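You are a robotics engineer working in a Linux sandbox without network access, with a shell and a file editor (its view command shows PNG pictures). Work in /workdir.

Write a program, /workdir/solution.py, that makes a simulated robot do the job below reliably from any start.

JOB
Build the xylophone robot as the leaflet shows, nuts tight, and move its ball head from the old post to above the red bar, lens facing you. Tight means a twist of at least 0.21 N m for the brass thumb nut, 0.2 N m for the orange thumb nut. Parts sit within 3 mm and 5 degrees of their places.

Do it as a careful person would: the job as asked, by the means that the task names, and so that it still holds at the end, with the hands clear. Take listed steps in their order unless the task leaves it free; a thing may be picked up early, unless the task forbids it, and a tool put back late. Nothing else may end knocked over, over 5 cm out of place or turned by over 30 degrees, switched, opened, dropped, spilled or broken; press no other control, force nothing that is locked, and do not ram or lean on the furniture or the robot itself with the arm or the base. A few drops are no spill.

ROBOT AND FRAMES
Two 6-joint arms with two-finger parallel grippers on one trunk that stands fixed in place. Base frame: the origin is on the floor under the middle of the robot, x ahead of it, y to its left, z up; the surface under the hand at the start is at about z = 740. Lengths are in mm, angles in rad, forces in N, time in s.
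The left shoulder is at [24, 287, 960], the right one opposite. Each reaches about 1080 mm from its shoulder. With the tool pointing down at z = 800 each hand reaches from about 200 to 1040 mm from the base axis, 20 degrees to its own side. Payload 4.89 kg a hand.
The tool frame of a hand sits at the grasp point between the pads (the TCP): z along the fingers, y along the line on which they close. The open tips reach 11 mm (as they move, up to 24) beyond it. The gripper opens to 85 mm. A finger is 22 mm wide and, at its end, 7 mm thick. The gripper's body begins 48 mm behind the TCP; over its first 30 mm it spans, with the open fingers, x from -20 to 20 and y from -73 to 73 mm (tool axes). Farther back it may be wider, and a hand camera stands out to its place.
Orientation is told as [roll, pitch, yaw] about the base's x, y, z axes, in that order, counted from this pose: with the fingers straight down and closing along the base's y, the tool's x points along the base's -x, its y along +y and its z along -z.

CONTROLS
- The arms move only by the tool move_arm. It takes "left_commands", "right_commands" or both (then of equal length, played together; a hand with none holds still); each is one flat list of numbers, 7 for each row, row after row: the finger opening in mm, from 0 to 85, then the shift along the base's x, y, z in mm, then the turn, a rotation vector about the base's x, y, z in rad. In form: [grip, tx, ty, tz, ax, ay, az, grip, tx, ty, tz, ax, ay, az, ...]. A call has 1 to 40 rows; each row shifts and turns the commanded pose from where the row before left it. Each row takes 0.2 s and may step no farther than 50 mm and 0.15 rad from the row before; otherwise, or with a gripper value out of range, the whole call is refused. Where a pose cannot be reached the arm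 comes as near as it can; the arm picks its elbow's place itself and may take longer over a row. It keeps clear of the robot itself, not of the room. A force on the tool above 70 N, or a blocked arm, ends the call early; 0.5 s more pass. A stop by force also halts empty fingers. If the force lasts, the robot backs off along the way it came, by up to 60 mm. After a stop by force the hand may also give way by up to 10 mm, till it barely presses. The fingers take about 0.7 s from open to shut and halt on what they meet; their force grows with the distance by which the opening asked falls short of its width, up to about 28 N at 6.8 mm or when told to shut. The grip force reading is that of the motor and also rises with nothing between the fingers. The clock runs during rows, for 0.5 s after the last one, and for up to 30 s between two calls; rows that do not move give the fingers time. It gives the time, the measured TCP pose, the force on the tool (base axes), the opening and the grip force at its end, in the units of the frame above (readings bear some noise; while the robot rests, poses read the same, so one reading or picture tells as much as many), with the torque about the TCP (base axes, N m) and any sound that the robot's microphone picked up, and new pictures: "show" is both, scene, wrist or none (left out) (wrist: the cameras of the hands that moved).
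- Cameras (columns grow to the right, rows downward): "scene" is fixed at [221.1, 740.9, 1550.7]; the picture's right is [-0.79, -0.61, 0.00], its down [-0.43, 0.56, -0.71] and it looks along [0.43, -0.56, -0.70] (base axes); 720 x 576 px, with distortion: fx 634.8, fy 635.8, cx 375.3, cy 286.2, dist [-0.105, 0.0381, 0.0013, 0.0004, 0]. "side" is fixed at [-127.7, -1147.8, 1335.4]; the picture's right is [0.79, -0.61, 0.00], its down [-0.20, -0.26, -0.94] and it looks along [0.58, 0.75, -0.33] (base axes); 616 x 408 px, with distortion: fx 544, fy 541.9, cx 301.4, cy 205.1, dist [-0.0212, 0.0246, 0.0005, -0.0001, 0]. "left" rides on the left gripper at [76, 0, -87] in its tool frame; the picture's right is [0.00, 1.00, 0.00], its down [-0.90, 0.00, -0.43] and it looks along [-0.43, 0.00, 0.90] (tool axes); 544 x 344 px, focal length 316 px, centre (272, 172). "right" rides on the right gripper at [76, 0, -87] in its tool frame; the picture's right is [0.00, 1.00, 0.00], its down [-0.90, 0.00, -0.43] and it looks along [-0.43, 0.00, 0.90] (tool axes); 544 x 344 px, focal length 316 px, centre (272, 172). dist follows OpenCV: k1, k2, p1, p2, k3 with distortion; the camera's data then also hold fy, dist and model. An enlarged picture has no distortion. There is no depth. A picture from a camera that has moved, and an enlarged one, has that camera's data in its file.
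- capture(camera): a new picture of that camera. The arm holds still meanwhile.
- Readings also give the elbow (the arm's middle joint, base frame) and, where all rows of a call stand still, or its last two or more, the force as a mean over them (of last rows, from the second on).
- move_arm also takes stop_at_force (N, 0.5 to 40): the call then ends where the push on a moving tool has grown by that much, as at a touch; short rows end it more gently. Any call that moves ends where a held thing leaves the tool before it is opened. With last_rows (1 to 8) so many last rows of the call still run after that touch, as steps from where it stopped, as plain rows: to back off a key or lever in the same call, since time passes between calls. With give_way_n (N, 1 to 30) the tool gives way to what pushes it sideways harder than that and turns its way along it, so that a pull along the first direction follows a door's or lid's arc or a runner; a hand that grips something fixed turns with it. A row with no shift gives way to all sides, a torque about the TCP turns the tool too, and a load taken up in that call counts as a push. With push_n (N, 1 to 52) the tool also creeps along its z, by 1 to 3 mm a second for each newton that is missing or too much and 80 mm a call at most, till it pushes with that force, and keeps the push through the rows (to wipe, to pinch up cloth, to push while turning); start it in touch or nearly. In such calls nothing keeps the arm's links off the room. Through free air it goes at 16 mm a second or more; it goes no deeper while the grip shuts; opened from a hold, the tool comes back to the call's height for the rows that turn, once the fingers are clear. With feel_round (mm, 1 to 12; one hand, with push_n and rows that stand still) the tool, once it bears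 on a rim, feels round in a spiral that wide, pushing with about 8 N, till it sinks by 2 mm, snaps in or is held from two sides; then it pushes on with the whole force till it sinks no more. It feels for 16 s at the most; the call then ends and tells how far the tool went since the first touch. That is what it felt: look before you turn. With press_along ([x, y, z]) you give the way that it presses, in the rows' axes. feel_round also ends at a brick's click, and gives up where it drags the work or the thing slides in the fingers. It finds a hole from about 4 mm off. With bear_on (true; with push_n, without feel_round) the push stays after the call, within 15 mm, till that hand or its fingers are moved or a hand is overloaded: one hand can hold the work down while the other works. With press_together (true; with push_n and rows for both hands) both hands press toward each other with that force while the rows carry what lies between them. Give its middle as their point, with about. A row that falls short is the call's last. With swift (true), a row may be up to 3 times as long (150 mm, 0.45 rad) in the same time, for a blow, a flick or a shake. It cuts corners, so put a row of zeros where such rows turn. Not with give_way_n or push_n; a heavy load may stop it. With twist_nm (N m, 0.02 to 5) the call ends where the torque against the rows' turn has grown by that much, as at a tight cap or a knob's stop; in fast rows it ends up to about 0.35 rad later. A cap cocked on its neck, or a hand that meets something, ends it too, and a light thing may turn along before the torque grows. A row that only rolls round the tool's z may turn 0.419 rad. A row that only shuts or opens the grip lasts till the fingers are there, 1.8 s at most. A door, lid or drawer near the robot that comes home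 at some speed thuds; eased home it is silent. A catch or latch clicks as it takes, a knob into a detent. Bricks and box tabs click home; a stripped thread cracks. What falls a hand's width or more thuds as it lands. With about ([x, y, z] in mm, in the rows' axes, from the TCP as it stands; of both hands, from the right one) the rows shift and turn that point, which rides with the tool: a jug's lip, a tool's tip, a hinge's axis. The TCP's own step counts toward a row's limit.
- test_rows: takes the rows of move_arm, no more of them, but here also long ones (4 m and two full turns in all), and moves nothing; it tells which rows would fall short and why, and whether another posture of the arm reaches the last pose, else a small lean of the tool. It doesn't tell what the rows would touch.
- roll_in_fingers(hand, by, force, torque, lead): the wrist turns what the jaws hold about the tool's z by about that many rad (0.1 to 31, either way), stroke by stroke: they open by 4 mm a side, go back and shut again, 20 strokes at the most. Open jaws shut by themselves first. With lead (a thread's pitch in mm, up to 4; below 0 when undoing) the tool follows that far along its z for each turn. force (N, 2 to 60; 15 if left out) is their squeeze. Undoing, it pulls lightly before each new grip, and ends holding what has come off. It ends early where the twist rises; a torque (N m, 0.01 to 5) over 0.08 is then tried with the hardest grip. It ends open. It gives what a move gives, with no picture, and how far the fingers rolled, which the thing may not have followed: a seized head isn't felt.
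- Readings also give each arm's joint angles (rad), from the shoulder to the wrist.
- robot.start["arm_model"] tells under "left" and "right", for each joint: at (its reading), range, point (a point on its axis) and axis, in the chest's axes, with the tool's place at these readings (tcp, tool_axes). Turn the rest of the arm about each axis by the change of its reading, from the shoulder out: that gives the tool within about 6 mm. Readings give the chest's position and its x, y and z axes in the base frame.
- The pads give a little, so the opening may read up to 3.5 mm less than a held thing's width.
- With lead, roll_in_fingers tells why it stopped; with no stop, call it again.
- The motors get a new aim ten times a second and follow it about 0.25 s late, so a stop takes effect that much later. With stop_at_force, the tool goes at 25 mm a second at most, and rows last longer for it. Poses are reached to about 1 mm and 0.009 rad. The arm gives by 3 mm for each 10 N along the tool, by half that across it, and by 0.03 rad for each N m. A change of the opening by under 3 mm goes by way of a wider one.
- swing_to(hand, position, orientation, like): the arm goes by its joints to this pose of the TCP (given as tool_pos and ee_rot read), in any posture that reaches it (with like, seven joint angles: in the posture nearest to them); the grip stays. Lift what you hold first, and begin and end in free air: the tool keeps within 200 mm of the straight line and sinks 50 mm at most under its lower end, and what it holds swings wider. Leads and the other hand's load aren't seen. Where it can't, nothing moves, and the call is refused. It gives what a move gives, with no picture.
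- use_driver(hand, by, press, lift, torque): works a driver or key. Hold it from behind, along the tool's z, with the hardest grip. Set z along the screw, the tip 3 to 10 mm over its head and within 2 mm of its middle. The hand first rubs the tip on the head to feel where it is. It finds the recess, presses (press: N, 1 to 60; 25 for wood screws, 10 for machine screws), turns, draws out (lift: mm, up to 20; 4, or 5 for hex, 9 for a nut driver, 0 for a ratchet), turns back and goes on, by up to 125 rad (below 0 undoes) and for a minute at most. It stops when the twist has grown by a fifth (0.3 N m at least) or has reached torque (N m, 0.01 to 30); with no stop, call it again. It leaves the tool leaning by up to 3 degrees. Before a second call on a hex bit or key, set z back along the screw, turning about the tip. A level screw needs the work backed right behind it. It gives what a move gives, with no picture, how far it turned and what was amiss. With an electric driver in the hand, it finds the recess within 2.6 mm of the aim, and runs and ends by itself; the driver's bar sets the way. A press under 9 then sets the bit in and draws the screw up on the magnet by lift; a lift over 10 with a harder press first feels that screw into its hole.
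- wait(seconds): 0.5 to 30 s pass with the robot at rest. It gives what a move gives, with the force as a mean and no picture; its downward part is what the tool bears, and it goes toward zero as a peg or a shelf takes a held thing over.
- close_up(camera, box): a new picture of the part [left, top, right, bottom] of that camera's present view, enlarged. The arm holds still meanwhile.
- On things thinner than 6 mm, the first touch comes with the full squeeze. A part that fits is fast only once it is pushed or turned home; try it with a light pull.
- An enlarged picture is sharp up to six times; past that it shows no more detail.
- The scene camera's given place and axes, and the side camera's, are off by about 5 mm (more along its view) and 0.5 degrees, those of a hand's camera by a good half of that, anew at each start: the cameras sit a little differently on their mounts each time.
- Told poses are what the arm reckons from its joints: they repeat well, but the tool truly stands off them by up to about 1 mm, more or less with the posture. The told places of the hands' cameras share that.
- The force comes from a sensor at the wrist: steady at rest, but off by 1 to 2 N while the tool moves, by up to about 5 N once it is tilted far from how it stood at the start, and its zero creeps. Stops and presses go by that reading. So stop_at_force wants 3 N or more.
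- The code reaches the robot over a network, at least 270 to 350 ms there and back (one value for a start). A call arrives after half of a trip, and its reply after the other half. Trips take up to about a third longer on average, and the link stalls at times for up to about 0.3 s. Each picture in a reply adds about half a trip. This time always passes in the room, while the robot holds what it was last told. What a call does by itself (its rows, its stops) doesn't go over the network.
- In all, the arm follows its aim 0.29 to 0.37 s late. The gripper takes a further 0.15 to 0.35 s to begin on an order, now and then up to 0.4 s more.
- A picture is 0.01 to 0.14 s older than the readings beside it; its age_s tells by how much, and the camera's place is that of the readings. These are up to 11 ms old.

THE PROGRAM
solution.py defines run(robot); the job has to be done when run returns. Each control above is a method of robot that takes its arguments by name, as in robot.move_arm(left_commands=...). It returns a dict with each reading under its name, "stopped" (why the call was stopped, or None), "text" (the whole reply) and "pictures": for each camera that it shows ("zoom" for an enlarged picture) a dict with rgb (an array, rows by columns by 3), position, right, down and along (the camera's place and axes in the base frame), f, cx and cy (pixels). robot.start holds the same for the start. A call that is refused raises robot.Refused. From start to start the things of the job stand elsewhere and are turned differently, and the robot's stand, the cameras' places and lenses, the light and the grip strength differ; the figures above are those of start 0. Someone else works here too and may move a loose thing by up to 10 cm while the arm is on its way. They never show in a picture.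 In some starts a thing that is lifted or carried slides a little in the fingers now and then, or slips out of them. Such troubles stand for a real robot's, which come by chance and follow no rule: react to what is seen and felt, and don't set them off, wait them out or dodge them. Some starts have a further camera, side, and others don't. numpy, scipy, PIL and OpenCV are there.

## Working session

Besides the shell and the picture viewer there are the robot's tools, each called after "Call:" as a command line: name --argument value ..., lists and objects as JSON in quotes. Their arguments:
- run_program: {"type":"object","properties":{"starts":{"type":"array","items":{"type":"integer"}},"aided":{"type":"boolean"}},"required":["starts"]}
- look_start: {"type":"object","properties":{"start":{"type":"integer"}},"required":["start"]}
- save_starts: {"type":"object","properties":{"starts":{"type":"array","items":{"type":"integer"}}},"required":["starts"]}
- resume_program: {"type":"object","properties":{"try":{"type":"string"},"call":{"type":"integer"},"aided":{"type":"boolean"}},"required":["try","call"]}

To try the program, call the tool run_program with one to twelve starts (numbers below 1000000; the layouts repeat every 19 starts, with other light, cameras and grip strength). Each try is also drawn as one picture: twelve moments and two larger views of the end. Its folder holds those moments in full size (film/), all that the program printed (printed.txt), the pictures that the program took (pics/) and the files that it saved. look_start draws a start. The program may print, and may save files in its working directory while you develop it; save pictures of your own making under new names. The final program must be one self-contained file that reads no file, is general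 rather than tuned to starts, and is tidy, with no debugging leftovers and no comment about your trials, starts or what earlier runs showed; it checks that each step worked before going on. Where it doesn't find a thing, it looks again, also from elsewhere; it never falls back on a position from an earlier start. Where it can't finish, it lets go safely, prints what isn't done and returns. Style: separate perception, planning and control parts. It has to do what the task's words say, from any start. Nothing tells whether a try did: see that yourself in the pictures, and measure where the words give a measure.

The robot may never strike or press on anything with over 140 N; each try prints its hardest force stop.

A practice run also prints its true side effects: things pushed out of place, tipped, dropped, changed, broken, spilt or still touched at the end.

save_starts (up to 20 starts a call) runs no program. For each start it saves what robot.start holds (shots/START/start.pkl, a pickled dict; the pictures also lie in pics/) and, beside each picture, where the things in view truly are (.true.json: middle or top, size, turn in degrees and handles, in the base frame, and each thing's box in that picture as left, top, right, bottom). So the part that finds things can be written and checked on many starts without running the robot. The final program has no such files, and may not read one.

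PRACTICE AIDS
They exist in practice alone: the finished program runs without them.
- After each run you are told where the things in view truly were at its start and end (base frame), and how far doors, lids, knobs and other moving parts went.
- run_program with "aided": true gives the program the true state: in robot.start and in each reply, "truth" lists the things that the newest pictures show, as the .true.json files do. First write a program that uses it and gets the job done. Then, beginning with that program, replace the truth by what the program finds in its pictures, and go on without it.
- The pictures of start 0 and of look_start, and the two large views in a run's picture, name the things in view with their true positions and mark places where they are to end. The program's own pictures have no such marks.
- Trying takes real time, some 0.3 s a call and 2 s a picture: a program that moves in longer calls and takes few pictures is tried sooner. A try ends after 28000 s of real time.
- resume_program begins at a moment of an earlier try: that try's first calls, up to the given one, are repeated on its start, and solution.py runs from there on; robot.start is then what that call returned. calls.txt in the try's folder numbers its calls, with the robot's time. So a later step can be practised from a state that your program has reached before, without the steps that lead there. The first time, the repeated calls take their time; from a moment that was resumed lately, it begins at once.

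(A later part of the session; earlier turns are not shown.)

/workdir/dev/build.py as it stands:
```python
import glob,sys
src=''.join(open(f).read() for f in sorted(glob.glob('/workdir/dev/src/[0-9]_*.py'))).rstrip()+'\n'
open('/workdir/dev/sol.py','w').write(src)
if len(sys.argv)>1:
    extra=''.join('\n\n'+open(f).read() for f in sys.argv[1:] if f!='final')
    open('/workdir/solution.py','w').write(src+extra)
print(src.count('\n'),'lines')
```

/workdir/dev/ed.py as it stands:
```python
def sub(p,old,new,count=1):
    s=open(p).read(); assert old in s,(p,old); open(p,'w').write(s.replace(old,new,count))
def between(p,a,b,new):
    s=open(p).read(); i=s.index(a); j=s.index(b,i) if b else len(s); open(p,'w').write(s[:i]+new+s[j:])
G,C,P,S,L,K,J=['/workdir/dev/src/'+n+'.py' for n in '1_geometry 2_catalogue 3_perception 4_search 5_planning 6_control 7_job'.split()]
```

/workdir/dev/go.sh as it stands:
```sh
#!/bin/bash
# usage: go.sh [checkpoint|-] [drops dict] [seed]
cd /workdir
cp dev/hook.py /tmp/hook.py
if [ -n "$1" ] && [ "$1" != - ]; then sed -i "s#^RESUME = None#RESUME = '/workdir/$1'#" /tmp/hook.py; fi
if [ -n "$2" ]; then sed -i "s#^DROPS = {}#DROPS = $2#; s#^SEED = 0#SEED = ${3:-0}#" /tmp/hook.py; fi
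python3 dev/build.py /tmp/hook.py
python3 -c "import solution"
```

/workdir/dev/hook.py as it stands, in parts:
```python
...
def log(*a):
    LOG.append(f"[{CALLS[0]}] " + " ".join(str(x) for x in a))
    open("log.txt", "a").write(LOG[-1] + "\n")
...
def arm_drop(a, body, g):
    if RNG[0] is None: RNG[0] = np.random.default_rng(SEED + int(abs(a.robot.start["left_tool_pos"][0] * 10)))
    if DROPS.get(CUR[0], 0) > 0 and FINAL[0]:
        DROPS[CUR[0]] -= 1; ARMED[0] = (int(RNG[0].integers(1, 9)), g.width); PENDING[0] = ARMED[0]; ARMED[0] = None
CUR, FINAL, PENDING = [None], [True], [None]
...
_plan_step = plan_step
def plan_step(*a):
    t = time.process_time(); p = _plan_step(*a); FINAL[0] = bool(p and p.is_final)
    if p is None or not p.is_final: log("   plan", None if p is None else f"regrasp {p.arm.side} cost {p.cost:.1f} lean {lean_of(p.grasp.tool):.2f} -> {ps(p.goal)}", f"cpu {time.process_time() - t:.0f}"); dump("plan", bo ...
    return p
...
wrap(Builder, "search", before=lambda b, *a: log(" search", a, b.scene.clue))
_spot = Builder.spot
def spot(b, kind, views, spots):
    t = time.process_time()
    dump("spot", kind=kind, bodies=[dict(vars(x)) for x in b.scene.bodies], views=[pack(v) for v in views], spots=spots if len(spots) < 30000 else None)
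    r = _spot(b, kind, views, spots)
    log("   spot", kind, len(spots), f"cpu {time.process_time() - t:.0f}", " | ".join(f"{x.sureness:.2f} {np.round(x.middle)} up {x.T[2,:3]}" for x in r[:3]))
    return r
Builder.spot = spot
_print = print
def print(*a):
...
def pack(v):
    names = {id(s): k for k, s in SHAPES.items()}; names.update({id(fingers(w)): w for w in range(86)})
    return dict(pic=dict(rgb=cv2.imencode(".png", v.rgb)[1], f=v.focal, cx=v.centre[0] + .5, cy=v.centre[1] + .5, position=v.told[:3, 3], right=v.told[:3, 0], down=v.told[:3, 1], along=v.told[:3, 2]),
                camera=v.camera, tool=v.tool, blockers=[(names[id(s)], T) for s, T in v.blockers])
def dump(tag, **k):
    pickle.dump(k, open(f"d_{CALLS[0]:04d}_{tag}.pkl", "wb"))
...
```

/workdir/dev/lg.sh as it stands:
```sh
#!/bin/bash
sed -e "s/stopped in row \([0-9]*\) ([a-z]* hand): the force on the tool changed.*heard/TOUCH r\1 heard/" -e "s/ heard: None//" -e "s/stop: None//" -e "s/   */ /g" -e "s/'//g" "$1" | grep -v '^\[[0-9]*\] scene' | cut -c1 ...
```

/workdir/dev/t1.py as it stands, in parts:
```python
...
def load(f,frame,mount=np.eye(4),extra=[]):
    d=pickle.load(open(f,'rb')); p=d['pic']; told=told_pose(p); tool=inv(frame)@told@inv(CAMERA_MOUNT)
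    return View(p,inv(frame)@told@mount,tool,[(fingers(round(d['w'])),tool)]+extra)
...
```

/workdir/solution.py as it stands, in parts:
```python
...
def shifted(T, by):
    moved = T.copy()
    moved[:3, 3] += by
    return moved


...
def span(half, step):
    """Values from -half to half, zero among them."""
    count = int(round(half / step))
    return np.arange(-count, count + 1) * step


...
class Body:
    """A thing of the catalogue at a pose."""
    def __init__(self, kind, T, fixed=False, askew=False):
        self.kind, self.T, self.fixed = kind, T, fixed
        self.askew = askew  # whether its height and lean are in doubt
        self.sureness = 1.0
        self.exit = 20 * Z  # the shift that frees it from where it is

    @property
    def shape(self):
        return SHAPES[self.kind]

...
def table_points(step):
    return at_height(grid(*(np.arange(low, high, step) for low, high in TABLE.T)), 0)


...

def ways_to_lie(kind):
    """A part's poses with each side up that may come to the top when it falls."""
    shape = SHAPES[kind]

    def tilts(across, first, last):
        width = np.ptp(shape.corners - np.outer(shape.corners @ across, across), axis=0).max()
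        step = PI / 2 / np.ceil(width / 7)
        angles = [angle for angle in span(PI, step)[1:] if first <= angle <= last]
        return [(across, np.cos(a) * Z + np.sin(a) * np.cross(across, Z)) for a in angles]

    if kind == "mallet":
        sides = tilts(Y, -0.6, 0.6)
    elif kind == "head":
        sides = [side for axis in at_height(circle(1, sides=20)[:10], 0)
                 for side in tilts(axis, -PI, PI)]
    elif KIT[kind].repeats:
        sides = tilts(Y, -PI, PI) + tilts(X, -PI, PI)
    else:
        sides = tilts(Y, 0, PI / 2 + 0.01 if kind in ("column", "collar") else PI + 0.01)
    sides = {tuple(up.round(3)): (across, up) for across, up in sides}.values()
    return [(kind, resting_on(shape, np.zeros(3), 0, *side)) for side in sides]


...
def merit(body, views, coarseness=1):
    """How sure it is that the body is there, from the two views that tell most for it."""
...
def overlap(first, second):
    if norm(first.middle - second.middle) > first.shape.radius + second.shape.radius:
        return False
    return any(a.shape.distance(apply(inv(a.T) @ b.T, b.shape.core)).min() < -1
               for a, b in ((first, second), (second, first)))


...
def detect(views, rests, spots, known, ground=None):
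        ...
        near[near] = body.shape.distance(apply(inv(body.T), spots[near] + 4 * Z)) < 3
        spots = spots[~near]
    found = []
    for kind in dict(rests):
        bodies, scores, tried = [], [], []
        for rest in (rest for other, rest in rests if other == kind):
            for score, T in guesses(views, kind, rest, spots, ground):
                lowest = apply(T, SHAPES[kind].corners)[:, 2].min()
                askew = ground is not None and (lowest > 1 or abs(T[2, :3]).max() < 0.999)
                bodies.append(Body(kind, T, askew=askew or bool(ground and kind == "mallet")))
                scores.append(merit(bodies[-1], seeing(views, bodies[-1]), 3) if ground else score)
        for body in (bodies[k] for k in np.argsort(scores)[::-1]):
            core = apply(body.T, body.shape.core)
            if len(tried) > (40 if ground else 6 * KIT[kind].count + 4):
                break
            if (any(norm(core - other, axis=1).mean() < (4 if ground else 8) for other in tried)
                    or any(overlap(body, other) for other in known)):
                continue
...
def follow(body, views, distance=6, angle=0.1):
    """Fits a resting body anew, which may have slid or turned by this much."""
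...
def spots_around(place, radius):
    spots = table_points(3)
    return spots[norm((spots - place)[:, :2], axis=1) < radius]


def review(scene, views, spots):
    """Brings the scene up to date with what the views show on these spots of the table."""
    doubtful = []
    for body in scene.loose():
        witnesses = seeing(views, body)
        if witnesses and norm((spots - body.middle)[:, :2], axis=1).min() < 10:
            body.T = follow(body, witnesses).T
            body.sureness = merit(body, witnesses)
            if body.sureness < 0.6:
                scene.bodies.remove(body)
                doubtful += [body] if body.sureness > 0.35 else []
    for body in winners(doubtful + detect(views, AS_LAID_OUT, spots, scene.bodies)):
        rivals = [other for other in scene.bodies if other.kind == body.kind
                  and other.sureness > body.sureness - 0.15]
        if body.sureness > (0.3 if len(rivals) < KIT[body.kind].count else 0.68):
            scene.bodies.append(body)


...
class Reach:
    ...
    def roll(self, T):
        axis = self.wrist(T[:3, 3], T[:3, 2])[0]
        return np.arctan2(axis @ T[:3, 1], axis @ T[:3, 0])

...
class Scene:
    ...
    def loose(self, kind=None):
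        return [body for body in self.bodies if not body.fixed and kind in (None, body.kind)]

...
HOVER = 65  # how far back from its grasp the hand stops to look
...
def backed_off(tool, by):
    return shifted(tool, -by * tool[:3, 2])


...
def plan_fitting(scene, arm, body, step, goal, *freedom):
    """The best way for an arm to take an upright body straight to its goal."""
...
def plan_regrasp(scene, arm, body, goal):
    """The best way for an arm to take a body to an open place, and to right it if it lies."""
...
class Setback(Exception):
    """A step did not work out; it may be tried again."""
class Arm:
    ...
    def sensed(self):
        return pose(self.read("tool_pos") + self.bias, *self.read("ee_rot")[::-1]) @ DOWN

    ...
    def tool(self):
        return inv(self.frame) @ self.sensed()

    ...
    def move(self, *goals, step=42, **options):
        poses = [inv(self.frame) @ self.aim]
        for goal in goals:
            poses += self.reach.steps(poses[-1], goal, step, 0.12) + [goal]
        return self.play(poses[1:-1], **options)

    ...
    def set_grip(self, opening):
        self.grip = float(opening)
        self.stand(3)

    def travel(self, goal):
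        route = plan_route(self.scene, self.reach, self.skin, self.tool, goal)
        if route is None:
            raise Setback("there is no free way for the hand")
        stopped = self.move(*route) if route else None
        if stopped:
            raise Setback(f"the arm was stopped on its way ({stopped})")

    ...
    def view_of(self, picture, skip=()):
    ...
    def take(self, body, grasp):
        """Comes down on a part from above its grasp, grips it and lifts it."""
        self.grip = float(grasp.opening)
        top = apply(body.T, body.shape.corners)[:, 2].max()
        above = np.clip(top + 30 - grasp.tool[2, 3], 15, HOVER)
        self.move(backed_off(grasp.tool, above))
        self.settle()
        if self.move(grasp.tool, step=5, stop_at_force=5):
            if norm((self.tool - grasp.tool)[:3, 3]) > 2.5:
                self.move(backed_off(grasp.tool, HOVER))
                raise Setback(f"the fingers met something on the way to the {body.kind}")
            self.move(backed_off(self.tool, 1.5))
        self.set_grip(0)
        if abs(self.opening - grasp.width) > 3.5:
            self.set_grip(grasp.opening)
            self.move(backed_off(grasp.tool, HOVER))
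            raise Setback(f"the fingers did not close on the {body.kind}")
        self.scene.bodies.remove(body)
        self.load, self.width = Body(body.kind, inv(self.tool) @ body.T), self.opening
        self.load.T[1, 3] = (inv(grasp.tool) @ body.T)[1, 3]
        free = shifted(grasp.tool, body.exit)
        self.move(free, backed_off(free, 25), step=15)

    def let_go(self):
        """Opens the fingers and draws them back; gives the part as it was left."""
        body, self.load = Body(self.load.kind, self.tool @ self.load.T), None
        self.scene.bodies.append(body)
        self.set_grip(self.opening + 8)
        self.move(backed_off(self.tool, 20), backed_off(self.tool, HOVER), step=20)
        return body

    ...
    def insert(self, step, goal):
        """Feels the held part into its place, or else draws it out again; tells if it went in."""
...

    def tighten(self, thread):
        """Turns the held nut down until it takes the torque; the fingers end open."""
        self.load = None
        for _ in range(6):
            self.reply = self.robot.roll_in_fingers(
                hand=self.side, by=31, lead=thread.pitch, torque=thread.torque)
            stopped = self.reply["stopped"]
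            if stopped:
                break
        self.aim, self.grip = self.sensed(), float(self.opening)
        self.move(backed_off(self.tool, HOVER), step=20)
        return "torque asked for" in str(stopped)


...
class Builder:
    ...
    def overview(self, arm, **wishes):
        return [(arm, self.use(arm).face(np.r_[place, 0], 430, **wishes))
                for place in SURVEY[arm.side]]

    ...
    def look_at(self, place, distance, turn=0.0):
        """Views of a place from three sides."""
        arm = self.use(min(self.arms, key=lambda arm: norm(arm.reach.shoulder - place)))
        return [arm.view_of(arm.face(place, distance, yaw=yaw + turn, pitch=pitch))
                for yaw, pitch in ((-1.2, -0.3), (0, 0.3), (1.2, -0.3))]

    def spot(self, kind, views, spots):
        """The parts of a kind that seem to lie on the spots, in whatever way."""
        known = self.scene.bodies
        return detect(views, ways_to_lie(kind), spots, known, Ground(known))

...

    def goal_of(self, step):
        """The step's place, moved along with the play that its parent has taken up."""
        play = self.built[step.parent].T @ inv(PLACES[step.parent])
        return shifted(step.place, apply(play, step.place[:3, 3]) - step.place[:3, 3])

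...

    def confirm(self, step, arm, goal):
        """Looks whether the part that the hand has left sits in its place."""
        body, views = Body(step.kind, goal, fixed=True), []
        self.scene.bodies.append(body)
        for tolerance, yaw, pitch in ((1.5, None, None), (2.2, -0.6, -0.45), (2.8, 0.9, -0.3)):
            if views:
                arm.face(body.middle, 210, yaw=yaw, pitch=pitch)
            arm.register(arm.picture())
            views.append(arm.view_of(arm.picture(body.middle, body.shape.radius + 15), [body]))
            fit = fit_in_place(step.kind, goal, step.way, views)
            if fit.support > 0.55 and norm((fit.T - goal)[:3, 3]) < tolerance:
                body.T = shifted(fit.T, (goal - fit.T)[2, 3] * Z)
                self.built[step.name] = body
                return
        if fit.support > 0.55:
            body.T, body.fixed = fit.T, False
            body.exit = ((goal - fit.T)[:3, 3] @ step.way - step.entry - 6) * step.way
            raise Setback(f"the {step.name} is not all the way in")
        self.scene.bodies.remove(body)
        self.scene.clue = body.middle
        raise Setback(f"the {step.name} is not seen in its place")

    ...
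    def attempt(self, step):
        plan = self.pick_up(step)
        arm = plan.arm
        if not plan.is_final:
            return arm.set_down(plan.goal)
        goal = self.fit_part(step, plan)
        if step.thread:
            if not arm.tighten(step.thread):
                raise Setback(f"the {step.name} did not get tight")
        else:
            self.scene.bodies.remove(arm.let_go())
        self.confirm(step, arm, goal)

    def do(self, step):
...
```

```bash
cd /workdir; export OMP_NUM_THREADS=1; python3 - <<'E'
import sys; sys.path.insert(0,'dev')
from ed import *
sub(G,'''        self.exit = 20 * Z  # the shift that frees it from where it is
''','''        self.exit = 20 * Z  # the shift that frees it from where it is
        self.thread = None  # the thread that it may be caught on
''')
sub(S,'''def ways_to_lie(kind):''','''def is_level(T):
    return abs(T[2, :3]).max() > 0.999


def ways_to_lie(kind):''')
sub(S,'''askew = ground is not None and (lowest > 1 or abs(T[2, :3]).max() < 0.999)
                bodies.append(Body(kind, T, askew=askew or bool(ground and kind == "mallet")))''','''askew = ground is not None and (lowest > 1 or not is_level(T) or kind == "mallet")
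                bodies.append(Body(kind, T, askew=askew))''')
sub(S,'''            body.T = follow(body, witnesses).T
            body.sureness = merit(body, witnesses)
''','''            body.T, support, _ = follow(body, witnesses)
            body.sureness = max(merit(body, witnesses), support - 0.25)
''')
between(J,"    def spot(self","    def goal_of",'''    def bear_out(self, guess, turn):
        """Takes a close look at what may be a fallen part, and adds it to the scene if it is."""
        views = self.look_at(guess.middle, 220, turn)
        spots = spots_around(guess.middle, 8 + guess.shape.radius / 3)
        found = find_fallen(self.scene, ways_to_lie(guess.kind), views, spots)
        if found and found[0].sureness > 0.45:
            self.scene.bodies.append(found[0])
            return True
        return False

    def search(self, kind, turn):
        """Looks for a missing part, first where it was last, and then all over the table."""
        clue, self.scene.clue, ruled_out = self.scene.clue, None, []
        rests = ways_to_lie(kind)
        for place in [None] if clue is None else [clue * [1, 1, 0], None]:
            if place is None:
                shots = [shot for arm in self.arms for shot in self.overview(arm, yaw=turn)]
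                views, near = [arm.view_of(picture) for arm, picture in shots], table_points(3)
            else:
                views, near = self.look_at(place, 380, turn), spots_around(place, 200)
            level = [rest for rest in rests if is_level(rest[1])]
            for some, spots, least in ((level, table_points(3), 0.38), (rests, near, 0.25)):
                for guess in find_fallen(self.scene, some, views, spots)[:3]:
                    if guess.sureness > least and not any(overlap(guess, x) for x in ruled_out):
                        if self.bear_out(guess, turn):
                            return
                        ruled_out.append(guess)

''')
# confirm / attempt with threads
sub(J,'''    def confirm(self, step, arm, goal):
        """Looks whether the part that the hand has left sits in its place."""
        body, views = Body(step.kind, goal, fixed=True), []''','''    def confirm(self, step, arm, goal, is_fast):
        """Looks whether the part that the hand has left sits in its place."""
        body, views = Body(step.kind, goal, fixed=True), []''')
sub(J,'''            if fit.support > 0.55 and norm((fit.T - goal)[:3, 3]) < tolerance:''','''            if is_fast and fit.support > 0.55 and norm((fit.T - goal)[:3, 3]) < tolerance:''')
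sub(J,'''            body.T, body.fixed = fit.T, False
''','''            body.T, body.fixed, body.askew, body.thread = fit.T, False, True, step.thread
''')
sub(J,'''is not all the way in")''','''is not fast in its place")''')
sub(J,'''        if step.thread:
            if not arm.tighten(step.thread):
                raise Setback(f"the {step.name} did not get tight")
        else:
            self.scene.bodies.remove(arm.let_go())
        self.confirm(step, arm, goal)
''','''        if step.thread:
            return self.confirm(step, arm, goal, arm.tighten(step.thread))
        self.scene.bodies.remove(arm.let_go())
        return self.confirm(step, arm, goal, True)
''')
between(K,"    def tighten(self","\n\n# ====" if False else None,'''    def roll(self, sense, thread, **options):
        """Turns a nut along its thread until something stops it; tells what did."""
        for _ in range(6):
            self.reply = self.robot.roll_in_fingers(
                hand=self.side, by=31 * sense, lead=thread.pitch * sense, **options)
            if self.reply["stopped"]:
                break
        self.aim = self.sensed()
        return str(self.reply["stopped"])

    def tighten(self, thread):
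        """Turns the held nut down and leaves it; tells whether it took the torque."""
        self.load = None
        stopped = self.roll(1, thread, torque=thread.torque)
        self.grip = float(self.opening)
        self.move(backed_off(self.tool, HOVER), step=20)
        return "torque asked for" in stopped


''')
sub(K,'''        self.load.T[1, 3] = (inv(grasp.tool) @ body.T)[1, 3]
        free = shifted(grasp.tool, body.exit)
''','''        self.load.T[1, 3] = (inv(grasp.tool) @ body.T)[1, 3]
        if body.thread:
            self.roll(-1, body.thread, torque=2 * body.thread.torque)
            self.set_grip(0)
        free = shifted(self.tool if body.thread else grasp.tool, body.exit)
''')
sub(K,'''        stopped = self.move(*route) if route else None
''','''        stopped = self.move(*route, step=26 if self.load else 42) if route else None
''')
# planning: fallen parts first
between(L,"def plan_step(",None,'''def plan_taking(scene, arms, bodies, step, goal):
    """Which of the bodies to take for a step, with which arm, how, and where to."""
    def rank(plan):
        nearness = norm(plan.body.middle - plan.arm.tool[:3, 3]) / 60
        return plan.cost + min(nearness, 4) + 40 * max(0, 0.55 - plan.body.sureness)

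    def is_poor(plans):
        return not any(plan and plan.grasp.cost < 7 for plan in plans)

    pairs = list(itertools.product(arms, bodies))
    plans = [plan_fitting(scene, *pair, step, goal) for pair in pairs]
    if is_poor(plans) and not step.thread:
        plans += [plan_fitting(scene, *pair, step, goal, span(0.3, 0.15), span(5, 5))
                  for pair in pairs]
    if is_poor(plans):
        plans += [plan_regrasp(scene, *pair, goal) for pair in pairs]
    return min(filter(None, plans), key=rank, default=None)


def plan_step(scene, arms, step, goal):
    """Parts that lie askew go first, as they may be on top of something."""
    bodies = scene.loose(step.kind)
    return (plan_taking(scene, arms, [body for body in bodies if body.askew], step, goal)
            or plan_taking(scene, arms, [body for body in bodies if not body.askew], step, goal))


''')
H='/workdir/dev/hook.py'
between(H,"_spot = Builder.spot","_print = print",'''_ff = find_fallen
def find_fallen(scene, rests, views, spots):
    t = time.process_time(); kind = rests[0][0]
    dump("spot", kind=kind, bodies=[dict(vars(x)) for x in scene.bodies], views=[pack(v) for v in views], spots=spots if len(spots) < 30000 else None)
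    r = _ff(scene, rests, views, spots)
    log("   spot", kind, len(rests), len(spots), f"cpu {time.process_time() - t:.0f}", " | ".join(f"{x.sureness:.2f} {np.round(x.middle)} up {x.T[2,:3].round(1)}" for x in r[:2]))
    return r
''')
E
grep ROLL runs/018_start0/log.txt | cut -c1-260; ls runs/018_start6 | grep ck_ | tr '\n' ' '; dev/go.sh - "{'carriage 2':2,'solenoid 1':2,'solenoid 2':2,'solenoid 3':2,'mallet 1':2,'mallet 2':2,'mallet 3':2,'column':3,'lower link':2,'brass nut':2,'upper link':2,'orange nut':2,'collar':2,'head':2}" 5; sed -i 's/RNG\[0\].integers(1, 9)/RNG[0].integers(1, 12)/' dev/hook.py solution.py
```

```text
[244]    ROLL [-0.01, 0.0, 0.0] {'time': 587.1, 'fingers rolled': 18.326, 'strokes': 7}
[245]    ROLL [-0.02, 0.05, 0.02] {'time': 652.4, 'fingers rolled': 15.708, 'strokes': 6}
[246]    ROLL [-0.02, 0.04, 0.0] {'time': 691.0, 'fingers rolled': 4.119, 'strokes': 4}
[289]    ROLL [-0.01, 0.03, 0.02] {'time': 832.4, 'fingers rolled': 18.151, 'strokes': 7}
[290]    ROLL [0.03, 0.01, 0.01] {'time': 897.2, 'fingers rolled': 15.708, 'strokes': 6}
[291]    ROLL [0.03, 0.04, 0.01] {'time': 945.9, 'fingers rolled': 4.608, 'strokes': 5}
ck_113.pkl ck_129.pkl ck_145.pkl ck_161.pkl ck_181.pkl ck_201.pkl ck_217.pkl ck_239.pkl ck_256.pkl ck_276.pkl ck_292.pkl ck_312.pkl ck_332.pkl ck_46.pkl ck_81.pkl ck_97.pkl 1889 lines
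```

Call:
run_program --starts '[1,2,5,12]'

```text
start 1: the program ran to its end; ended at 1730 s after 629 calls; force stops 0; side effects: none; picture: runs/020_start1/film.png
truly, at the start (base frame, mm): neck column middle [631.0, -362.0, 767.0], turned 71.0 degrees; lower neck link middle [967.0, -272.0, 758.0], turned -139.0 degrees; upper neck link middle [684.0, -516.0, 758.0], turned -156.0 degrees; head collar middle [773.0, -291.0, 746.0], turned 120.0 degrees; ball head middle [790.0, -171.0, 832.0], turned 180.0 degrees; striker carriage middle [977.0, 382.0, 755.0], turned 110.0 degrees; striker solenoid middle [543.0, 194.0, 760.0], turned 18.0 degrees; striker mallet middle [656.0, 297.0, 757.0], turned -99.0 degrees; striker carriage middle [868.0, 373.0, 755.0], turned -172.0 degrees; striker solenoid middle [498.0, 305.0, 760.0], turned 140.0 degrees; striker mallet middle [665.0, 358.0, 757.0], turned -99.0 degrees; striker carriage middle [835.0, 491.0, 755.0], turned 102.0 degrees; striker solenoid middle [793.0, 239.0, 760.0], turned 131.0 degrees; striker mallet middle [674.0, 420.0, 757.0], turned -99.0 degrees; brass thumb nut middle [710.0, -262.0, 747.0], turned -131.0 degrees; orange thumb nut middle [632.0, -309.0, 747.0], turned -69.0 degrees
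truly, at the end (base frame, mm): neck column middle [631.0, -362.0, 767.0], turned 71.0 degrees; lower neck link middle [967.0, -272.0, 758.0], turned -139.0 degrees; upper neck link middle [684.0, -516.0, 758.0], turned -156.0 degrees; head collar middle [773.0, -291.0, 746.0], turned 120.0 degrees; ball head middle [790.0, -171.0, 832.0], turned 180.0 degrees; striker carriage middle [853.0, 100.0, 770.0], turned -81.0 degrees; striker solenoid middle [805.0, 165.0, 815.0], turned 42.0 degrees; striker mallet middle [813.0, 58.0, 784.0], turned 43.0 degrees; striker carriage middle [789.0, 33.0, 795.0], turned -90.0 degrees; striker solenoid middle [805.0, 33.0, 815.0], turned 141.0 degrees; striker mallet middle [741.0, 102.0, 788.0], turned 87.0 degrees; striker carriage middle [789.0, 165.0, 795.0], turned -91.0 degrees; striker solenoid middle [875.0, 105.0, 753.0], turned 102.0 degrees; striker mallet middle [726.0, 33.0, 801.0], turned -90.0 degrees; brass thumb nut middle [710.0, -262.0, 747.0], turned -131.0 degrees; orange thumb nut middle [632.0, -309.0, 747.0], turned -69.0 degrees
the carriage slipped out of the fingers
the carriage is not where it was seen
the carriage slipped out of the fingers
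the solenoid slipped out of the fingers
the solenoid slipped out of the fingers
the solenoid slipped out of the fingers
the solenoid slipped out of the fingers
the solenoid is not where it was seen
the solenoid slipped out of the fingers
the solenoid slipped out of the fingers
the solenoid slipped out of the fingers
the mallet slipped out of the fingers
the mallet slipped out of the fingers
the mallet slipped out of the fingers
the mallet slipped out of the fingers
the mallet 2 is not seen in its place
the mallet is not where it was seen
the mallet 2 is not seen in its place
the mallet is not where it was seen
the fingers did not close on the mallet
the fingers did not close on the mallet
the fingers did not close on the mallet
the fingers did not close on the mallet
the fingers did not close on the mallet
the fingers did not close on the mallet
giving up on the mallet 2
not done: mallet 2, mallet 3, column, lower link, brass nut, upper link, orange nut, collar, head

start 2: the program ran to its end; ended at 1068 s after 357 calls; force stops 0; side effects: none; picture: runs/020_start2/film.png
truly, at the start (base frame, mm): neck column middle [519.0, -222.0, 767.0], turned 153.0 degrees; lower neck link middle [482.0, 127.0, 758.0], turned 116.0 degrees; upper neck link middle [728.0, -388.0, 758.0], turned -159.0 degrees; head collar middle [925.0, -315.0, 746.0], turned 100.0 degrees; ball head middle [740.0, -71.0, 832.0], turned 180.0 degrees; striker carriage middle [867.0, 565.0, 755.0], turned 21.0 degrees; striker solenoid middle [681.0, 488.0, 760.0], turned -55.0 degrees; striker mallet middle [549.0, 373.0, 757.0], turned -109.0 degrees; striker carriage middle [744.0, 534.0, 755.0], turned -99.0 degrees; striker solenoid middle [803.0, 103.0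, 760.0], turned 82.0 degrees; striker mallet middle [569.0, 432.0, 757.0], turned -109.0 degrees; striker carriage middle [452.0, 489.0, 755.0], turned 85.0 degrees; striker solenoid middle [779.0, 410.0, 760.0], turned 50.0 degrees; striker mallet middle [589.0, 490.0, 757.0], turned -109.0 degrees; brass thumb nut middle [751.0, -163.0, 747.0], turned 48.0 degrees; orange thumb nut middle [475.0, 0.0, 747.0], turned -177.0 degrees
truly, at the end (base frame, mm): neck column middle [519.0, -222.0, 767.0], turned 153.0 degrees; lower neck link middle [482.0, 127.0, 758.0], turned 116.0 degrees; upper neck link middle [728.0, -388.0, 758.0], turned -159.0 degrees; head collar middle [925.0, -315.0, 746.0], turned 100.0 degrees; ball head middle [740.0, -71.0, 832.0], turned 180.0 degrees; striker carriage middle [738.0, 199.0, 795.0], turned -90.0 degrees; striker solenoid middle [755.0, 199.0, 815.0], turned -80.0 degrees; striker mallet middle [552.0, 373.0, 757.0], turned -109.0 degrees; striker carriage middle [739.0, 133.0, 795.0], turned -90.0 degrees; striker solenoid middle [755.0, 133.0, 815.0], turned 76.0 degrees; striker mallet middle [525.0, 414.0, 758.0], turned 180.0 degrees; striker carriage middle [738.0, 265.0, 795.0], turned 90.0 degrees; striker solenoid middle [346.0, 94.0, 760.0], turned -38.0 degrees; striker mallet middle [592.0, 490.0, 757.0], turned -109.0 degrees; brass thumb nut middle [751.0, -163.0, 747.0], turned 48.0 degrees; orange thumb nut middle [475.0, 0.0, 747.0], turned -177.0 degrees
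the carriage slipped out of the fingers
the carriage slipped out of the fingers
the solenoid slipped out of the fingers
the solenoid slipped out of the fingers
the solenoid slipped out of the fingers
the solenoid slipped out of the fingers
there is no free way for the hand
there is no free way for the hand
there is no free way for the hand
there is no free way for the hand
there is no free way for the hand
there is no free way for the hand
there is no free way for the hand
there is no free way for the hand
there is no free way for the hand
there is no free way for the hand
there is no free way for the hand
giving up on the solenoid 3
Traceback (most recent call last):
  File "solution.py", line 2038, in run
    _run(Spy(robot))
    ~~~~^^^^^^^^^^^^
  File "solution.py", line 1887, in run
    builder.withdraw()
    ~~~~~~~~~~~~~~~~^^
  File "solution.py", line 1876, in withdraw
    arm.park()
    ~~~~~~~~^^
  File "solution.py", line 1497, in park
    self.travel(inv(self.frame) @ tool_pose((430, 620 * self.reach.sign, 1120)))
    ~~~~~~~~~~~^^^^^^^^^^^^^^^^^^^^^^^^^^^^^^^^^^^^^^^^^^^^^^^^^^^^^^^^^^^^^^^^^
  File "solution.py", line 1490, in travel
    raise Setback("there is no free way for the hand")
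<run_path>.Setback: there is no free way for the hand

start 5: the program ran to its end; ended at 578 s after 199 calls; force stops 0; side effects: none; picture: runs/020_start5/film.png
truly, at the start (base frame, mm): neck column middle [844.0, 43.0, 767.0], turned -79.0 degrees; lower neck link middle [767.0, -231.0, 758.0], turned -38.0 degrees; upper neck link middle [780.0, -375.0, 758.0], turned -132.0 degrees; head collar middle [674.0, -321.0, 746.0], turned -109.0 degrees; ball head middle [790.0, -121.0, 832.0], turned 180.0 degrees; striker carriage middle [921.0, 318.0, 755.0], turned 85.0 degrees; striker solenoid middle [506.0, 58.0, 760.0], turned -30.0 degrees; striker mallet middle [611.0, 301.0, 757.0], turned -97.0 degrees; striker carriage middle [909.0, 408.0, 755.0], turned -96.0 degrees; striker solenoid middle [590.0, 223.0, 760.0], turned -14.0 degrees; striker mallet middle [619.0, 363.0, 757.0], turned -97.0 degrees; striker carriage middle [756.0, 533.0, 755.0], turned -21.0 degrees; striker solenoid middle [763.0, 288.0, 760.0], turned -151.0 degrees; striker mallet middle [626.0, 424.0, 757.0], turned -97.0 degrees; brass thumb nut middle [855.0, -158.0, 747.0], turned 106.0 degrees; orange thumb nut middle [621.0, -354.0, 747.0], turned 164.0 degrees
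truly, at the end (base frame, mm): neck column middle [844.0, 43.0, 767.0], turned -79.0 degrees; lower neck link middle [767.0, -231.0, 758.0], turned -38.0 degrees; upper neck link middle [780.0, -375.0, 758.0], turned -132.0 degrees; head collar middle [674.0, -321.0, 746.0], turned -109.0 degrees; ball head middle [790.0, -121.0, 832.0], turned 180.0 degrees; striker carriage middle [788.0, 149.0, 795.0], turned -89.0 degrees; striker solenoid middle [505.0, 58.0, 760.0], turned -26.0 degrees; striker mallet middle [611.0, 301.0, 757.0], turned -97.0 degrees; striker carriage middle [788.0, 83.0, 795.0], turned -89.0 degrees; striker solenoid middle [805.0, 83.0, 815.0], turned -18.0 degrees; striker mallet middle [619.0, 363.0, 757.0], turned -97.0 degrees; striker carriage middle [788.0, 215.0, 795.0], turned -90.0 degrees; striker solenoid middle [711.0, 262.0, 749.0], turned -86.0 degrees; striker mallet middle [626.0, 424.0, 757.0], turned -97.0 degrees; brass thumb nut middle [855.0, -158.0, 747.0], turned 106.0 degrees; orange thumb nut middle [621.0, -354.0, 747.0], turned 164.0 degrees
the carriage slipped out of the fingers
the carriage slipped out of the fingers
the solenoid slipped out of the fingers
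the solenoid slipped out of the fingers
the solenoid slipped out of the fingers
no solenoid is seen that the hands can take
no solenoid is seen that the hands can take
no solenoid is seen that the hands can take
no solenoid is seen that the hands can take
no solenoid is seen that the hands can take
no solenoid is seen that the hands can take
no solenoid is seen that the hands can take
no solenoid is seen that the hands can take
no solenoid is seen that the hands can take
no solenoid is seen that the hands can take
no solenoid is seen that the hands can take
giving up on the solenoid 2
not done: solenoid 2, solenoid 3, mallet 1, mallet 2, mallet 3, column, lower link, brass nut, upper link, orange nut, collar, head

start 12: the program ran to its end; ended at 877 s after 319 calls; force stops 0; side effects: none; picture: runs/020_start12/film.png
truly, at the start (base frame, mm): neck column middle [791.0, -295.0, 767.0], turned 150.0 degrees; lower neck link middle [680.0, -334.0, 758.0], turned -171.0 degrees; upper neck link middle [526.0, -311.0, 758.0], turned -46.0 degrees; head collar middle [629.0, -414.0, 746.0], turned 60.0 degrees; ball head middle [740.0, -221.0, 832.0], turned 180.0 degrees; striker carriage middle [716.0, 488.0, 755.0], turned -15.0 degrees; striker solenoid middle [870.0, 393.0, 760.0], turned -170.0 degrees; striker mallet middle [521.0, 213.0, 757.0], turned -88.0 degrees; striker carriage middle [717.0, 261.0, 755.0], turned 47.0 degrees; striker solenoid middle [816.0, 379.0, 760.0], turned 58.0 degrees; striker mallet middle [519.0, 275.0, 757.0], turned -88.0 degrees; striker carriage middle [584.0, 476.0, 755.0], turned 3.0 degrees; striker solenoid middle [435.0, 55.0, 760.0], turned -13.0 degrees; striker mallet middle [517.0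, 337.0, 757.0], turned -88.0 degrees; brass thumb nut middle [883.0, -348.0, 747.0], turned -147.0 degrees; orange thumb nut middle [801.0, -547.0, 747.0], turned 123.0 degrees
truly, at the end (base frame, mm): neck column middle [791.0, -295.0, 767.0], turned 150.0 degrees; lower neck link middle [680.0, -334.0, 758.0], turned -171.0 degrees; upper neck link middle [526.0, -311.0, 758.0], turned -46.0 degrees; head collar middle [629.0, -414.0, 746.0], turned 60.0 degrees; ball head middle [740.0, -221.0, 832.0], turned 180.0 degrees; striker carriage middle [738.0, 115.0, 795.0], turned -90.0 degrees; striker solenoid middle [755.0, 48.0, 815.0], turned -180.0 degrees; striker mallet middle [521.0, 213.0, 757.0], turned -88.0 degrees; striker carriage middle [738.0, 48.0, 795.0], turned -90.0 degrees; striker solenoid middle [755.0, -18.0, 815.0], turned -32.0 degrees; striker mallet middle [519.0, 275.0, 757.0], turned -88.0 degrees; striker carriage middle [739.0, -17.0, 795.0], turned -90.0 degrees; striker solenoid middle [533.0, 32.0, 752.0], turned -79.0 degrees; striker mallet middle [517.0, 337.0, 757.0], turned -88.0 degrees; brass thumb nut middle [883.0, -348.0, 747.0], turned -147.0 degrees; orange thumb nut middle [801.0, -547.0, 747.0], turned 123.0 degrees
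the carriage slipped out of the fingers
the carriage slipped out of the fingers
the solenoid slipped out of the fingers
the solenoid slipped out of the fingers
the solenoid slipped out of the fingers
the solenoid slipped out of the fingers
the solenoid is not where it was seen
the fingers did not close on the solenoid
the solenoid is not where it was seen
the solenoid is not where it was seen
the fingers did not close on the solenoid
the fingers did not close on the solenoid
the fingers did not close on the solenoid
the solenoid is not where it was seen
the solenoid is not where it was seen
the fingers did not close on the solenoid
the solenoid is not where it was seen
the fingers did not close on the solenoid
giving up on the solenoid 3
not done: solenoid 3, mallet 1, mallet 2, mallet 3, column, lower link, brass nut, upper link, orange nut, collar, head
```

```bash
cd /workdir; F='PRINT|spot|plan|search|set_down|take|review|fit_in|inserted'; echo == 2; dev/lg.sh runs/020_start2/log.txt 170 | sed -n '/STEP carriage 2/,/STEP solenoid 1/p' | grep -E "$F|STEP" | grep -v '!!' | tail -22;  dev/lg.sh runs/020_start2/log.txt 200 | grep -B9 -m1 'no free way'; echo == 5;  dev/lg.sh runs/020_start5/log.txt 200 | grep -B6 -m1 'no solenoid'; echo == 12; dev/lg.sh runs/020_start12/log.txt 190 | grep -B12 -A9 -m1 'solenoid is not where'
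```

```text
== 2
[119] spot carriage 54 76 cpu 3 
[125] spot carriage 54 145 cpu 15 0.22 [107. 210. 34.] up [-0.9 0. -0.3]
[125] spot carriage 54 13485 cpu 21 0.25 [295. 420. 32.] up [0.6 0. 0.8] | 0.25 [298. 583. 32.] up [0.8 0.1 0.6]
[144] spot carriage 6 117480 cpu 104 0.71 [-240. 424. 14.] up [ 0. -1. 0.] | 0.37 [-22. 155. 81.] up [-0. -1. 0.1]
[151] spot carriage 54 143 cpu 11 0.75 [-240. 424. 14.] up [0. 1. 0.]
[151] plan regrasp left cost 66.9 lean 0.00 -> [-374.5 30. 13.85] rpy[ 90. 0. -90.] cpu 5
[153] review -mallet[-166. 397. 17.]
[153] plan regrasp left cost 66.4 lean 0.00 -> [-374.5 30. 13.85] rpy[ 90. 0. -90.] cpu 5
[153] take left carriage [-224.44 422.46 13.85] rpy[ 90. 0. -95.34] sure 0.73 cost 5.1 w 61 open 75 lean 0.00
[157] set_down [-374.5 30. 13.85] rpy[ 90. 0. -90.]
[159] fit_in_hand carriage sup 0.82 seen 363 d [-0.35 -0.1 0.73] [-0.09 -0.15 0.04]
[162] plan regrasp right cost 16.5 lean 0.60 -> [-390. 30. 0.] rpy[ 0. 0. -0.] cpu 10
[165] plan regrasp right cost 16.3 lean 0.60 -> [-390. 30. 0.] rpy[ 0. 0. -0.] cpu 10
[165] take right carriage [-373.95 30.47 13.7 ] rpy[ 90.71 0.03 -90.22] sure 0.66 cost 8.0 w 61 open 75 lean 0.60
[169] set_down [-390. 30. 0.] rpy[ 0. 0. -0.]
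[171] fit_in_hand carriage sup 0.81 seen 358 d [-0.91 -0.22 0.65] [-0. 0.33 -0.07]
[177] take left carriage [-390.04 30.98 0. ] rpy[0. 0. 0.35] sure 0.61 cost 1.3 w 28 open 42 lean 0.00
[184] fit_in_hand carriage sup 0.72 seen 337 d [-0.73 -0.11 1.05] [ 0.02 -0.4 -0.33]
[187] fit_in_hand carriage sup 0.72 seen 336 d [-0.21 -0. 0.16] [-0.02 -0.19 -0.2 ]
[187] inserted True off [ 0.42 0.06 -0.05] rpy[ 0.24 -0.13 -0.1 ] F [-0.8 -0.3 1.1]
[191] fit_in_place carriage sup 0.80 seen 361 d [ 0.17 -0.75 0.28] rpy[ 0. 0. -0.17]
[191] STEP solenoid 1 cpu 332 t 598.6
[344] spot solenoid 13 82 cpu 2 0.69 [-386. 70. 9.] up [1. 0. 0.]
[344] plan regrasp right cost 12.8 lean 0.75 -> [-390. 60. 0.] rpy[ 0. 0. -135.] cpu 8
[347] plan regrasp right cost 12.1 lean 0.75 -> [-390. 60. 0.] rpy[ 0. 0. -135.] cpu 7
[347] take right solenoid [-387.4 51.53 8.85] rpy[-95.74 -90. 0. ] sure 0.66 cost 5.4 w 18 open 32 lean 0.75
[349] move_arm right {stop_at_force: 5} t 1031.3 pos [350.9, 122.8, 766.1] F [-0.2, -0.5, 2.1] w 31.5 
[351] held [15.11 0. 38.71] rpy[179.63 46.8 -0.37] w 18.0
[351] set_down [-390. 60. 0.] rpy[ 0. 0. -135.]
[353] fit_in_hand solenoid sup 0.81 seen 222 d [0.34 0.1 0.69] [-0.51 2.3 0.62]
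[354] move_arm right {stop_at_force: 3} t 1045.1 pos [330.8, 80.8, 778.0] F [-0.5, 0.7, -1.7] w 18.0 
[356] PRINT there is no free way for the hand
== 5
[195] move_arm left {stop_at_force: 5} t 551.0 pos [504.5, 57.2, 785.6] F [-0.1, -0.1, -0.4] w 32.0 
[197] DROP at row 4
[198] !! take the solenoid slipped out of the fingers
[198] !! take the solenoid slipped out of the fingers
[198] PRINT the solenoid slipped out of the fingers
[198] plan None cpu 1
[198] PRINT no solenoid is seen that the hands can take
== 12
[250] take left solenoid [-300.23 178.54 0. ] rpy[ 0. 0. 45.01] sure 0.83 cost 1.4 w 18 open 32 lean 0.00
[252] move_arm left {stop_at_force: 5} t 714.1 pos [435.5, 63.2, 785.7] F [-0.5, 0.7, 0.8] w 32.0 
[254] held [ 0.11 0. 45.71] rpy[-179.9 -0.06 119.7 ] w 18.0
[256] remeasure carriage 2 [ 0.34 -0.45 0. ] rpy[ 0. 0. -0.06]
[257] fit_in_hand solenoid sup 0.89 seen 227 d [-0.27 -0.17 0.1 ] [-0.11 0.47 0. ]
[257] insert goal [ 19.04 164.53 54.8 ] rpy[ 0. 0. 45.] base [754.45 47.51 794.73]
[259] move_arm left {stop_at_force: 4} t 728.0 pos [754.3, 47.9, 840.4] F [-0.2, 0.5, 1.3] w 18.0 stop: TOUCH r6
[260] fit_in_hand solenoid sup 0.88 seen 170 d [ 1.34 -0.12 -0.61] [ 0.16 1.49 -0.01]
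[260] inserted True off [-0.85 0.78 0.43] rpy[ 1.21 1.01 -0.04] F [-0.2 0.5 1.3]
[264] fit_in_place solenoid sup 0.91 seen 200 d [-0.51 0.04 1.23] rpy[0. 0. 0.]
[264] STEP solenoid 3 cpu 289 t 733.1
[266] review -solenoid[-202. 155. 20.] +solenoid[-194. 159. 20.]0.48
[266] PRINT the solenoid is not where it was seen
[268] take left solenoid [-193.95 158.5 0. ] rpy[0. 0. 0.2] sure 0.46 cost 1.8 w 18 open 32 lean 0.00
[270] move_arm left {stop_at_force: 5} t 751.8 pos [541.8, 41.9, 785.4] F [-0.1, 0.8, 0.9] w 32.0 
[273] !! take the fingers did not close on the solenoid
[273] !! take the fingers did not close on the solenoid
[273] PRINT the fingers did not close on the solenoid
[275] review -solenoid[-194. 158. 20.] +solenoid[-199. 157. 20.]0.53
[275] PRINT the solenoid is not where it was seen
[277] review -solenoid[-199. 157. 20.] +solenoid[-199. 153. 20.]0.54
[277] PRINT the solenoid is not where it was seen
```

```bash
cd /workdir; F='PRINT|spot|plan|search|set_down|take|review|fit_in|inserted|STEP|remeasure|heard: [^N]|TOUCH'; echo == 12; dev/lg.sh runs/020_start12/log.txt 170 | sed -n '/STEP solenoid 2/,/STEP solenoid 3/p' | grep -E 'spot|search|review' | tail -6; echo == 1; dev/lg.sh runs/020_start1/log.txt 180 | sed -n '/STEP mallet 1/,$p' | grep -E "$F" | grep -v '!!' | head -64
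```

```text
== 12
[202] spot solenoid 3 117480 cpu 13 0.81 [-301. 168. 20.] up [0. 0. 1.] | 0.39 [116. 156. 20.] up [0. 0. 1.]
[209] spot solenoid 13 86 cpu 2 0.84 [-301. 169. 20.] up [0. 0. 1.]
[225] search (solenoid, -0.4) [ 60.02 286.93 116.46]
[231] spot solenoid 3 117480 cpu 5 0.72 [105. 460. 9.] up [1. 0. 0.] | 0.53 [-204. 154. 9.] up [1. 0. 0.]
[237] spot solenoid 13 83 cpu 2 0.71 [104. 461. 9.] up [1. 0. 0.]
[250] review +solenoid[-202. 155. 20.]0.54
== 1
[386] STEP mallet 1 cpu 380 t 1113.2
[388] take left mallet [-68.59 353.74 17. ] rpy[ 0. 0. -8.56] sure 0.70 cost 1.8 w 6 open 20 lean 0.00
[393] PRINT the mallet slipped out of the fingers
[393] search (mallet, 0.4) [-115.91 360.46 56.83]
[399] spot mallet 1 117480 cpu 5 0.70 [-128. 361. 17.] up [-0. 0. 1.] | 0.25 [-132. 355. 26.] up [ 0. -0. 1.]
[405] spot mallet 13 287 cpu 5 0.69 [-129. 361. 17.] up [0. 0.1 1. ] | 0.25 [-107. 363. 32.] up [ 0.1 -0.1 1. ]
[407] take left mallet [-68.84 352.11 15.7 ] rpy[ 5.07 0.6 -8.46] sure 0.72 cost 2.5 w 6 open 20 lean 0.09
[412] move_arm left {} t 1181.8 pos [695.9, 32.7, 819.8] F [0.0, -0.4, 0.9] w 0.0 heard: thud
[413] PRINT the mallet slipped out of the fingers
[415] take left mallet [-50.06 474.59 17. ] rpy[ 0. 0. -8.76] sure 0.72 cost 1.8 w 6 open 20 lean 0.00
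[421] remeasure carriage 1 [-0.1 0.02 0. ] rpy[ 0. 0. -0.26]
[422] fit_in_hand mallet sup 0.95 seen 183 d [ 0.28 -0.38 0.56] [-0. -0.02 0.1 ]
[424] move_arm left {stop_at_force: 4} t 1205.6 pos [722.5, 33.1, 819.8] F [0.3, -0.2, -0.1] w 5.6 stop: TOUCH r7
[428] fit_in_hand mallet sup 0.92 seen 166 d [-0.01 -0.56 0.47] [-0. -0.31 0.36]
[428] inserted True off [ 1.04 -0.27 -0.4 ] rpy[ 0.11 0.47 -0.16] F [-4.1 -1.1 -0.6]
[432] fit_in_place mallet sup 0.93 seen 214 d [ 0.94 0.34 -0.13] rpy[ 0. 0. -0.]
[432] STEP mallet 2 cpu 397 t 1216.2
[432] search (mallet, 0.4) [-111.49 485.8 17. ]
[438] spot mallet 1 117480 cpu 3 0.66 [-79. 303. 9.] up [-0. 0. 1.] | 0.36 [-58. 296. 11.] up [-0. 0. 1.]
[444] spot mallet 13 289 cpu 5 0.70 [-78. 302. 7.] up [-0. 0.1 1. ]
[446] take left mallet [-20.21 279.71 2.12] rpy[ 5.23 4.3 -20.79] sure 0.71 cost 9.5 w 6 open 13 lean 0.09
[451] PRINT the mallet slipped out of the fingers
[453] take left mallet [-58.97 414.06 17. ] rpy[ 0. 0. -8.64] sure 0.73 cost 1.8 w 6 open 20 lean 0.00
[458] PRINT the mallet slipped out of the fingers
[458] search (mallet, -0.4) [-106.7 421.06 57.55]
[464] spot mallet 1 117480 cpu 4 0.70 [-63. 307. 8.] up [-0.1 -0.1 1. ] | 0.31 [-113. 424. 22.] up [-0. 0. 1.]
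[470] spot mallet 13 291 cpu 5 0.59 [-62. 309. 10.] up [ 0. -0. 1.] | 0.24 [-52. 301. 19.] up [0.2 0. 1. ]
[472] review +mallet[-46. 300. 17.]0.35
[472] take left mallet [ -7.09 278.77 11.09] rpy[ -0.13 -1.64 -27.22] sure 0.67 cost 2.9 w 6 open 20 lean 0.00
[478] remeasure carriage 2 [-0.01 0.32 0. ] rpy[ 0. 0. -0.22]
[479] fit_in_hand mallet sup 0.91 seen 183 d [ 0.2 -0.3 1.13] [-0. 1.68 0.08]
[481] move_arm left {stop_at_force: 4} t 1342.0 pos [711.4, 99.3, 818.9] F [-1.1, -0.5, -0.2] w 6.0 stop: TOUCH r4
[491] fit_in_hand mallet sup 0.84 seen 51 d [ 0.66 -0.06 -0.6 ] [-0. -1.25 0.07]
[491] inserted True off [88.97 -4.48 7.08] rpy[-2.42 -4.47 -2.81] F [-2.7 -1. 2.9]
[495] fit_in_place mallet sup 0.27 seen 17 d [ 2.01 -0.11 0.04] rpy[0. 0. 0.63]
[499] fit_in_place mallet sup 0.37 seen 270 d [-17.4 -0.34 0.17] rpy[0. 0. 0.83]
[503] fit_in_place mallet sup 0.34 seen 519 d [-17.47 -0.36 0.98] rpy[0. 0. 0.17]
[503] PRINT the mallet 2 is not seen in its place
[505] review -mallet[-46. 300. 17.]
[505] PRINT the mallet is not where it was seen
[505] search (mallet, 0.0) [-46.26 299.65 17. ]
[511] spot mallet 1 117480 cpu 3 0.28 [-114. 438. 24.] up [-0. -0. 1.] | 0.28 [ 16. 160. 79.] up [0. 0.1 1. ]
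[511] spot mallet 13 13964 cpu 15 0.50 [-134. 434. 23.] up [0.3 0. 1. ] | 0.30 [ 25. 170. 76.] up [-0.1 -0. 1. ]
[517] spot mallet 13 290 cpu 4 0.66 [-134. 429. 27.] up [0.3 0. 1. ] | 0.23 [-112. 418. 25.] up [-0. 0.1 1. ]
[519] review +mallet[-82. 418. 17.]0.35
[519] take left mallet [-74.99 417.45 45.73] rpy[ 0.1 -17.67 -11.51] sure 0.72 cost 6.2 w 6 open 20 lean 0.30
[525] remeasure carriage 2 [-0.01 0.32 0. ] rpy[ 0. 0. -0.22]
[526] fit_in_hand mallet sup 0.96 seen 164 d [ 0.16 -0.47 -1.51] [ 0.01 -0.82 0.06]
[528] move_arm left {stop_at_force: 4} t 1465.3 pos [714.3, 100.5, 819.7] F [-0.2, -0.7, 0.4] w 5.6 stop: TOUCH r3
[534] fit_in_hand mallet sup 0.92 seen 175 d [ 0.08 0.04 -0.98] [ 0. -1.45 -0.06]
[534] inserted True off [ 4.53 -1. 5.51] rpy[-0.68 -1.27 0.45] F [-0.2 -0.6 1.7]
[538] fit_in_place mallet sup 0.42 seen 200 d [2.5 0.78 0.05] rpy[0. 0. 0.6]
[542] fit_in_place mallet sup 0.33 seen 414 d [ 1.12 0.71 -0.1 ] rpy[0. 0. 0.53]
[546] fit_in_place mallet sup 0.36 seen 627 d [1.35 0.73 0.17] rpy[0. 0. 0.55]
[546] PRINT the mallet 2 is not seen in its place
[548] review -mallet[-82. 418. 17.]
[548] PRINT the mallet is not where it was seen
[548] search (mallet, 0.4) [-81.52 418.24 17. ]
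[554] spot mallet 1 117480 cpu 1 
[554] spot mallet 13 13960 cpu 1 
[573] spot mallet 1 117480 cpu 5 0.45 [ 23. 157. 78.] up [-0. 0. 1.] | 0.36 [-51. 177. 43.] up [-0. 0. 1.]
[580] spot mallet 13 288 cpu 4 0.30 [ 33. 157. 72.] up [-0.1 0. 1. ] | 0.27 [ 20. 171. 80.] up [0. 0. 1.]
[580] spot mallet 13 117480 cpu 35 0.53 [-54. 165. 65.] up [ 0.4 -0. 0.9] | 0.45 [ 23. 157. 78.] up [-0. 0. 1.]
[586] spot mallet 13 287 cpu 6 0.55 [-53. 168. 63.] up [ 0.4 -0. 0.9]
```

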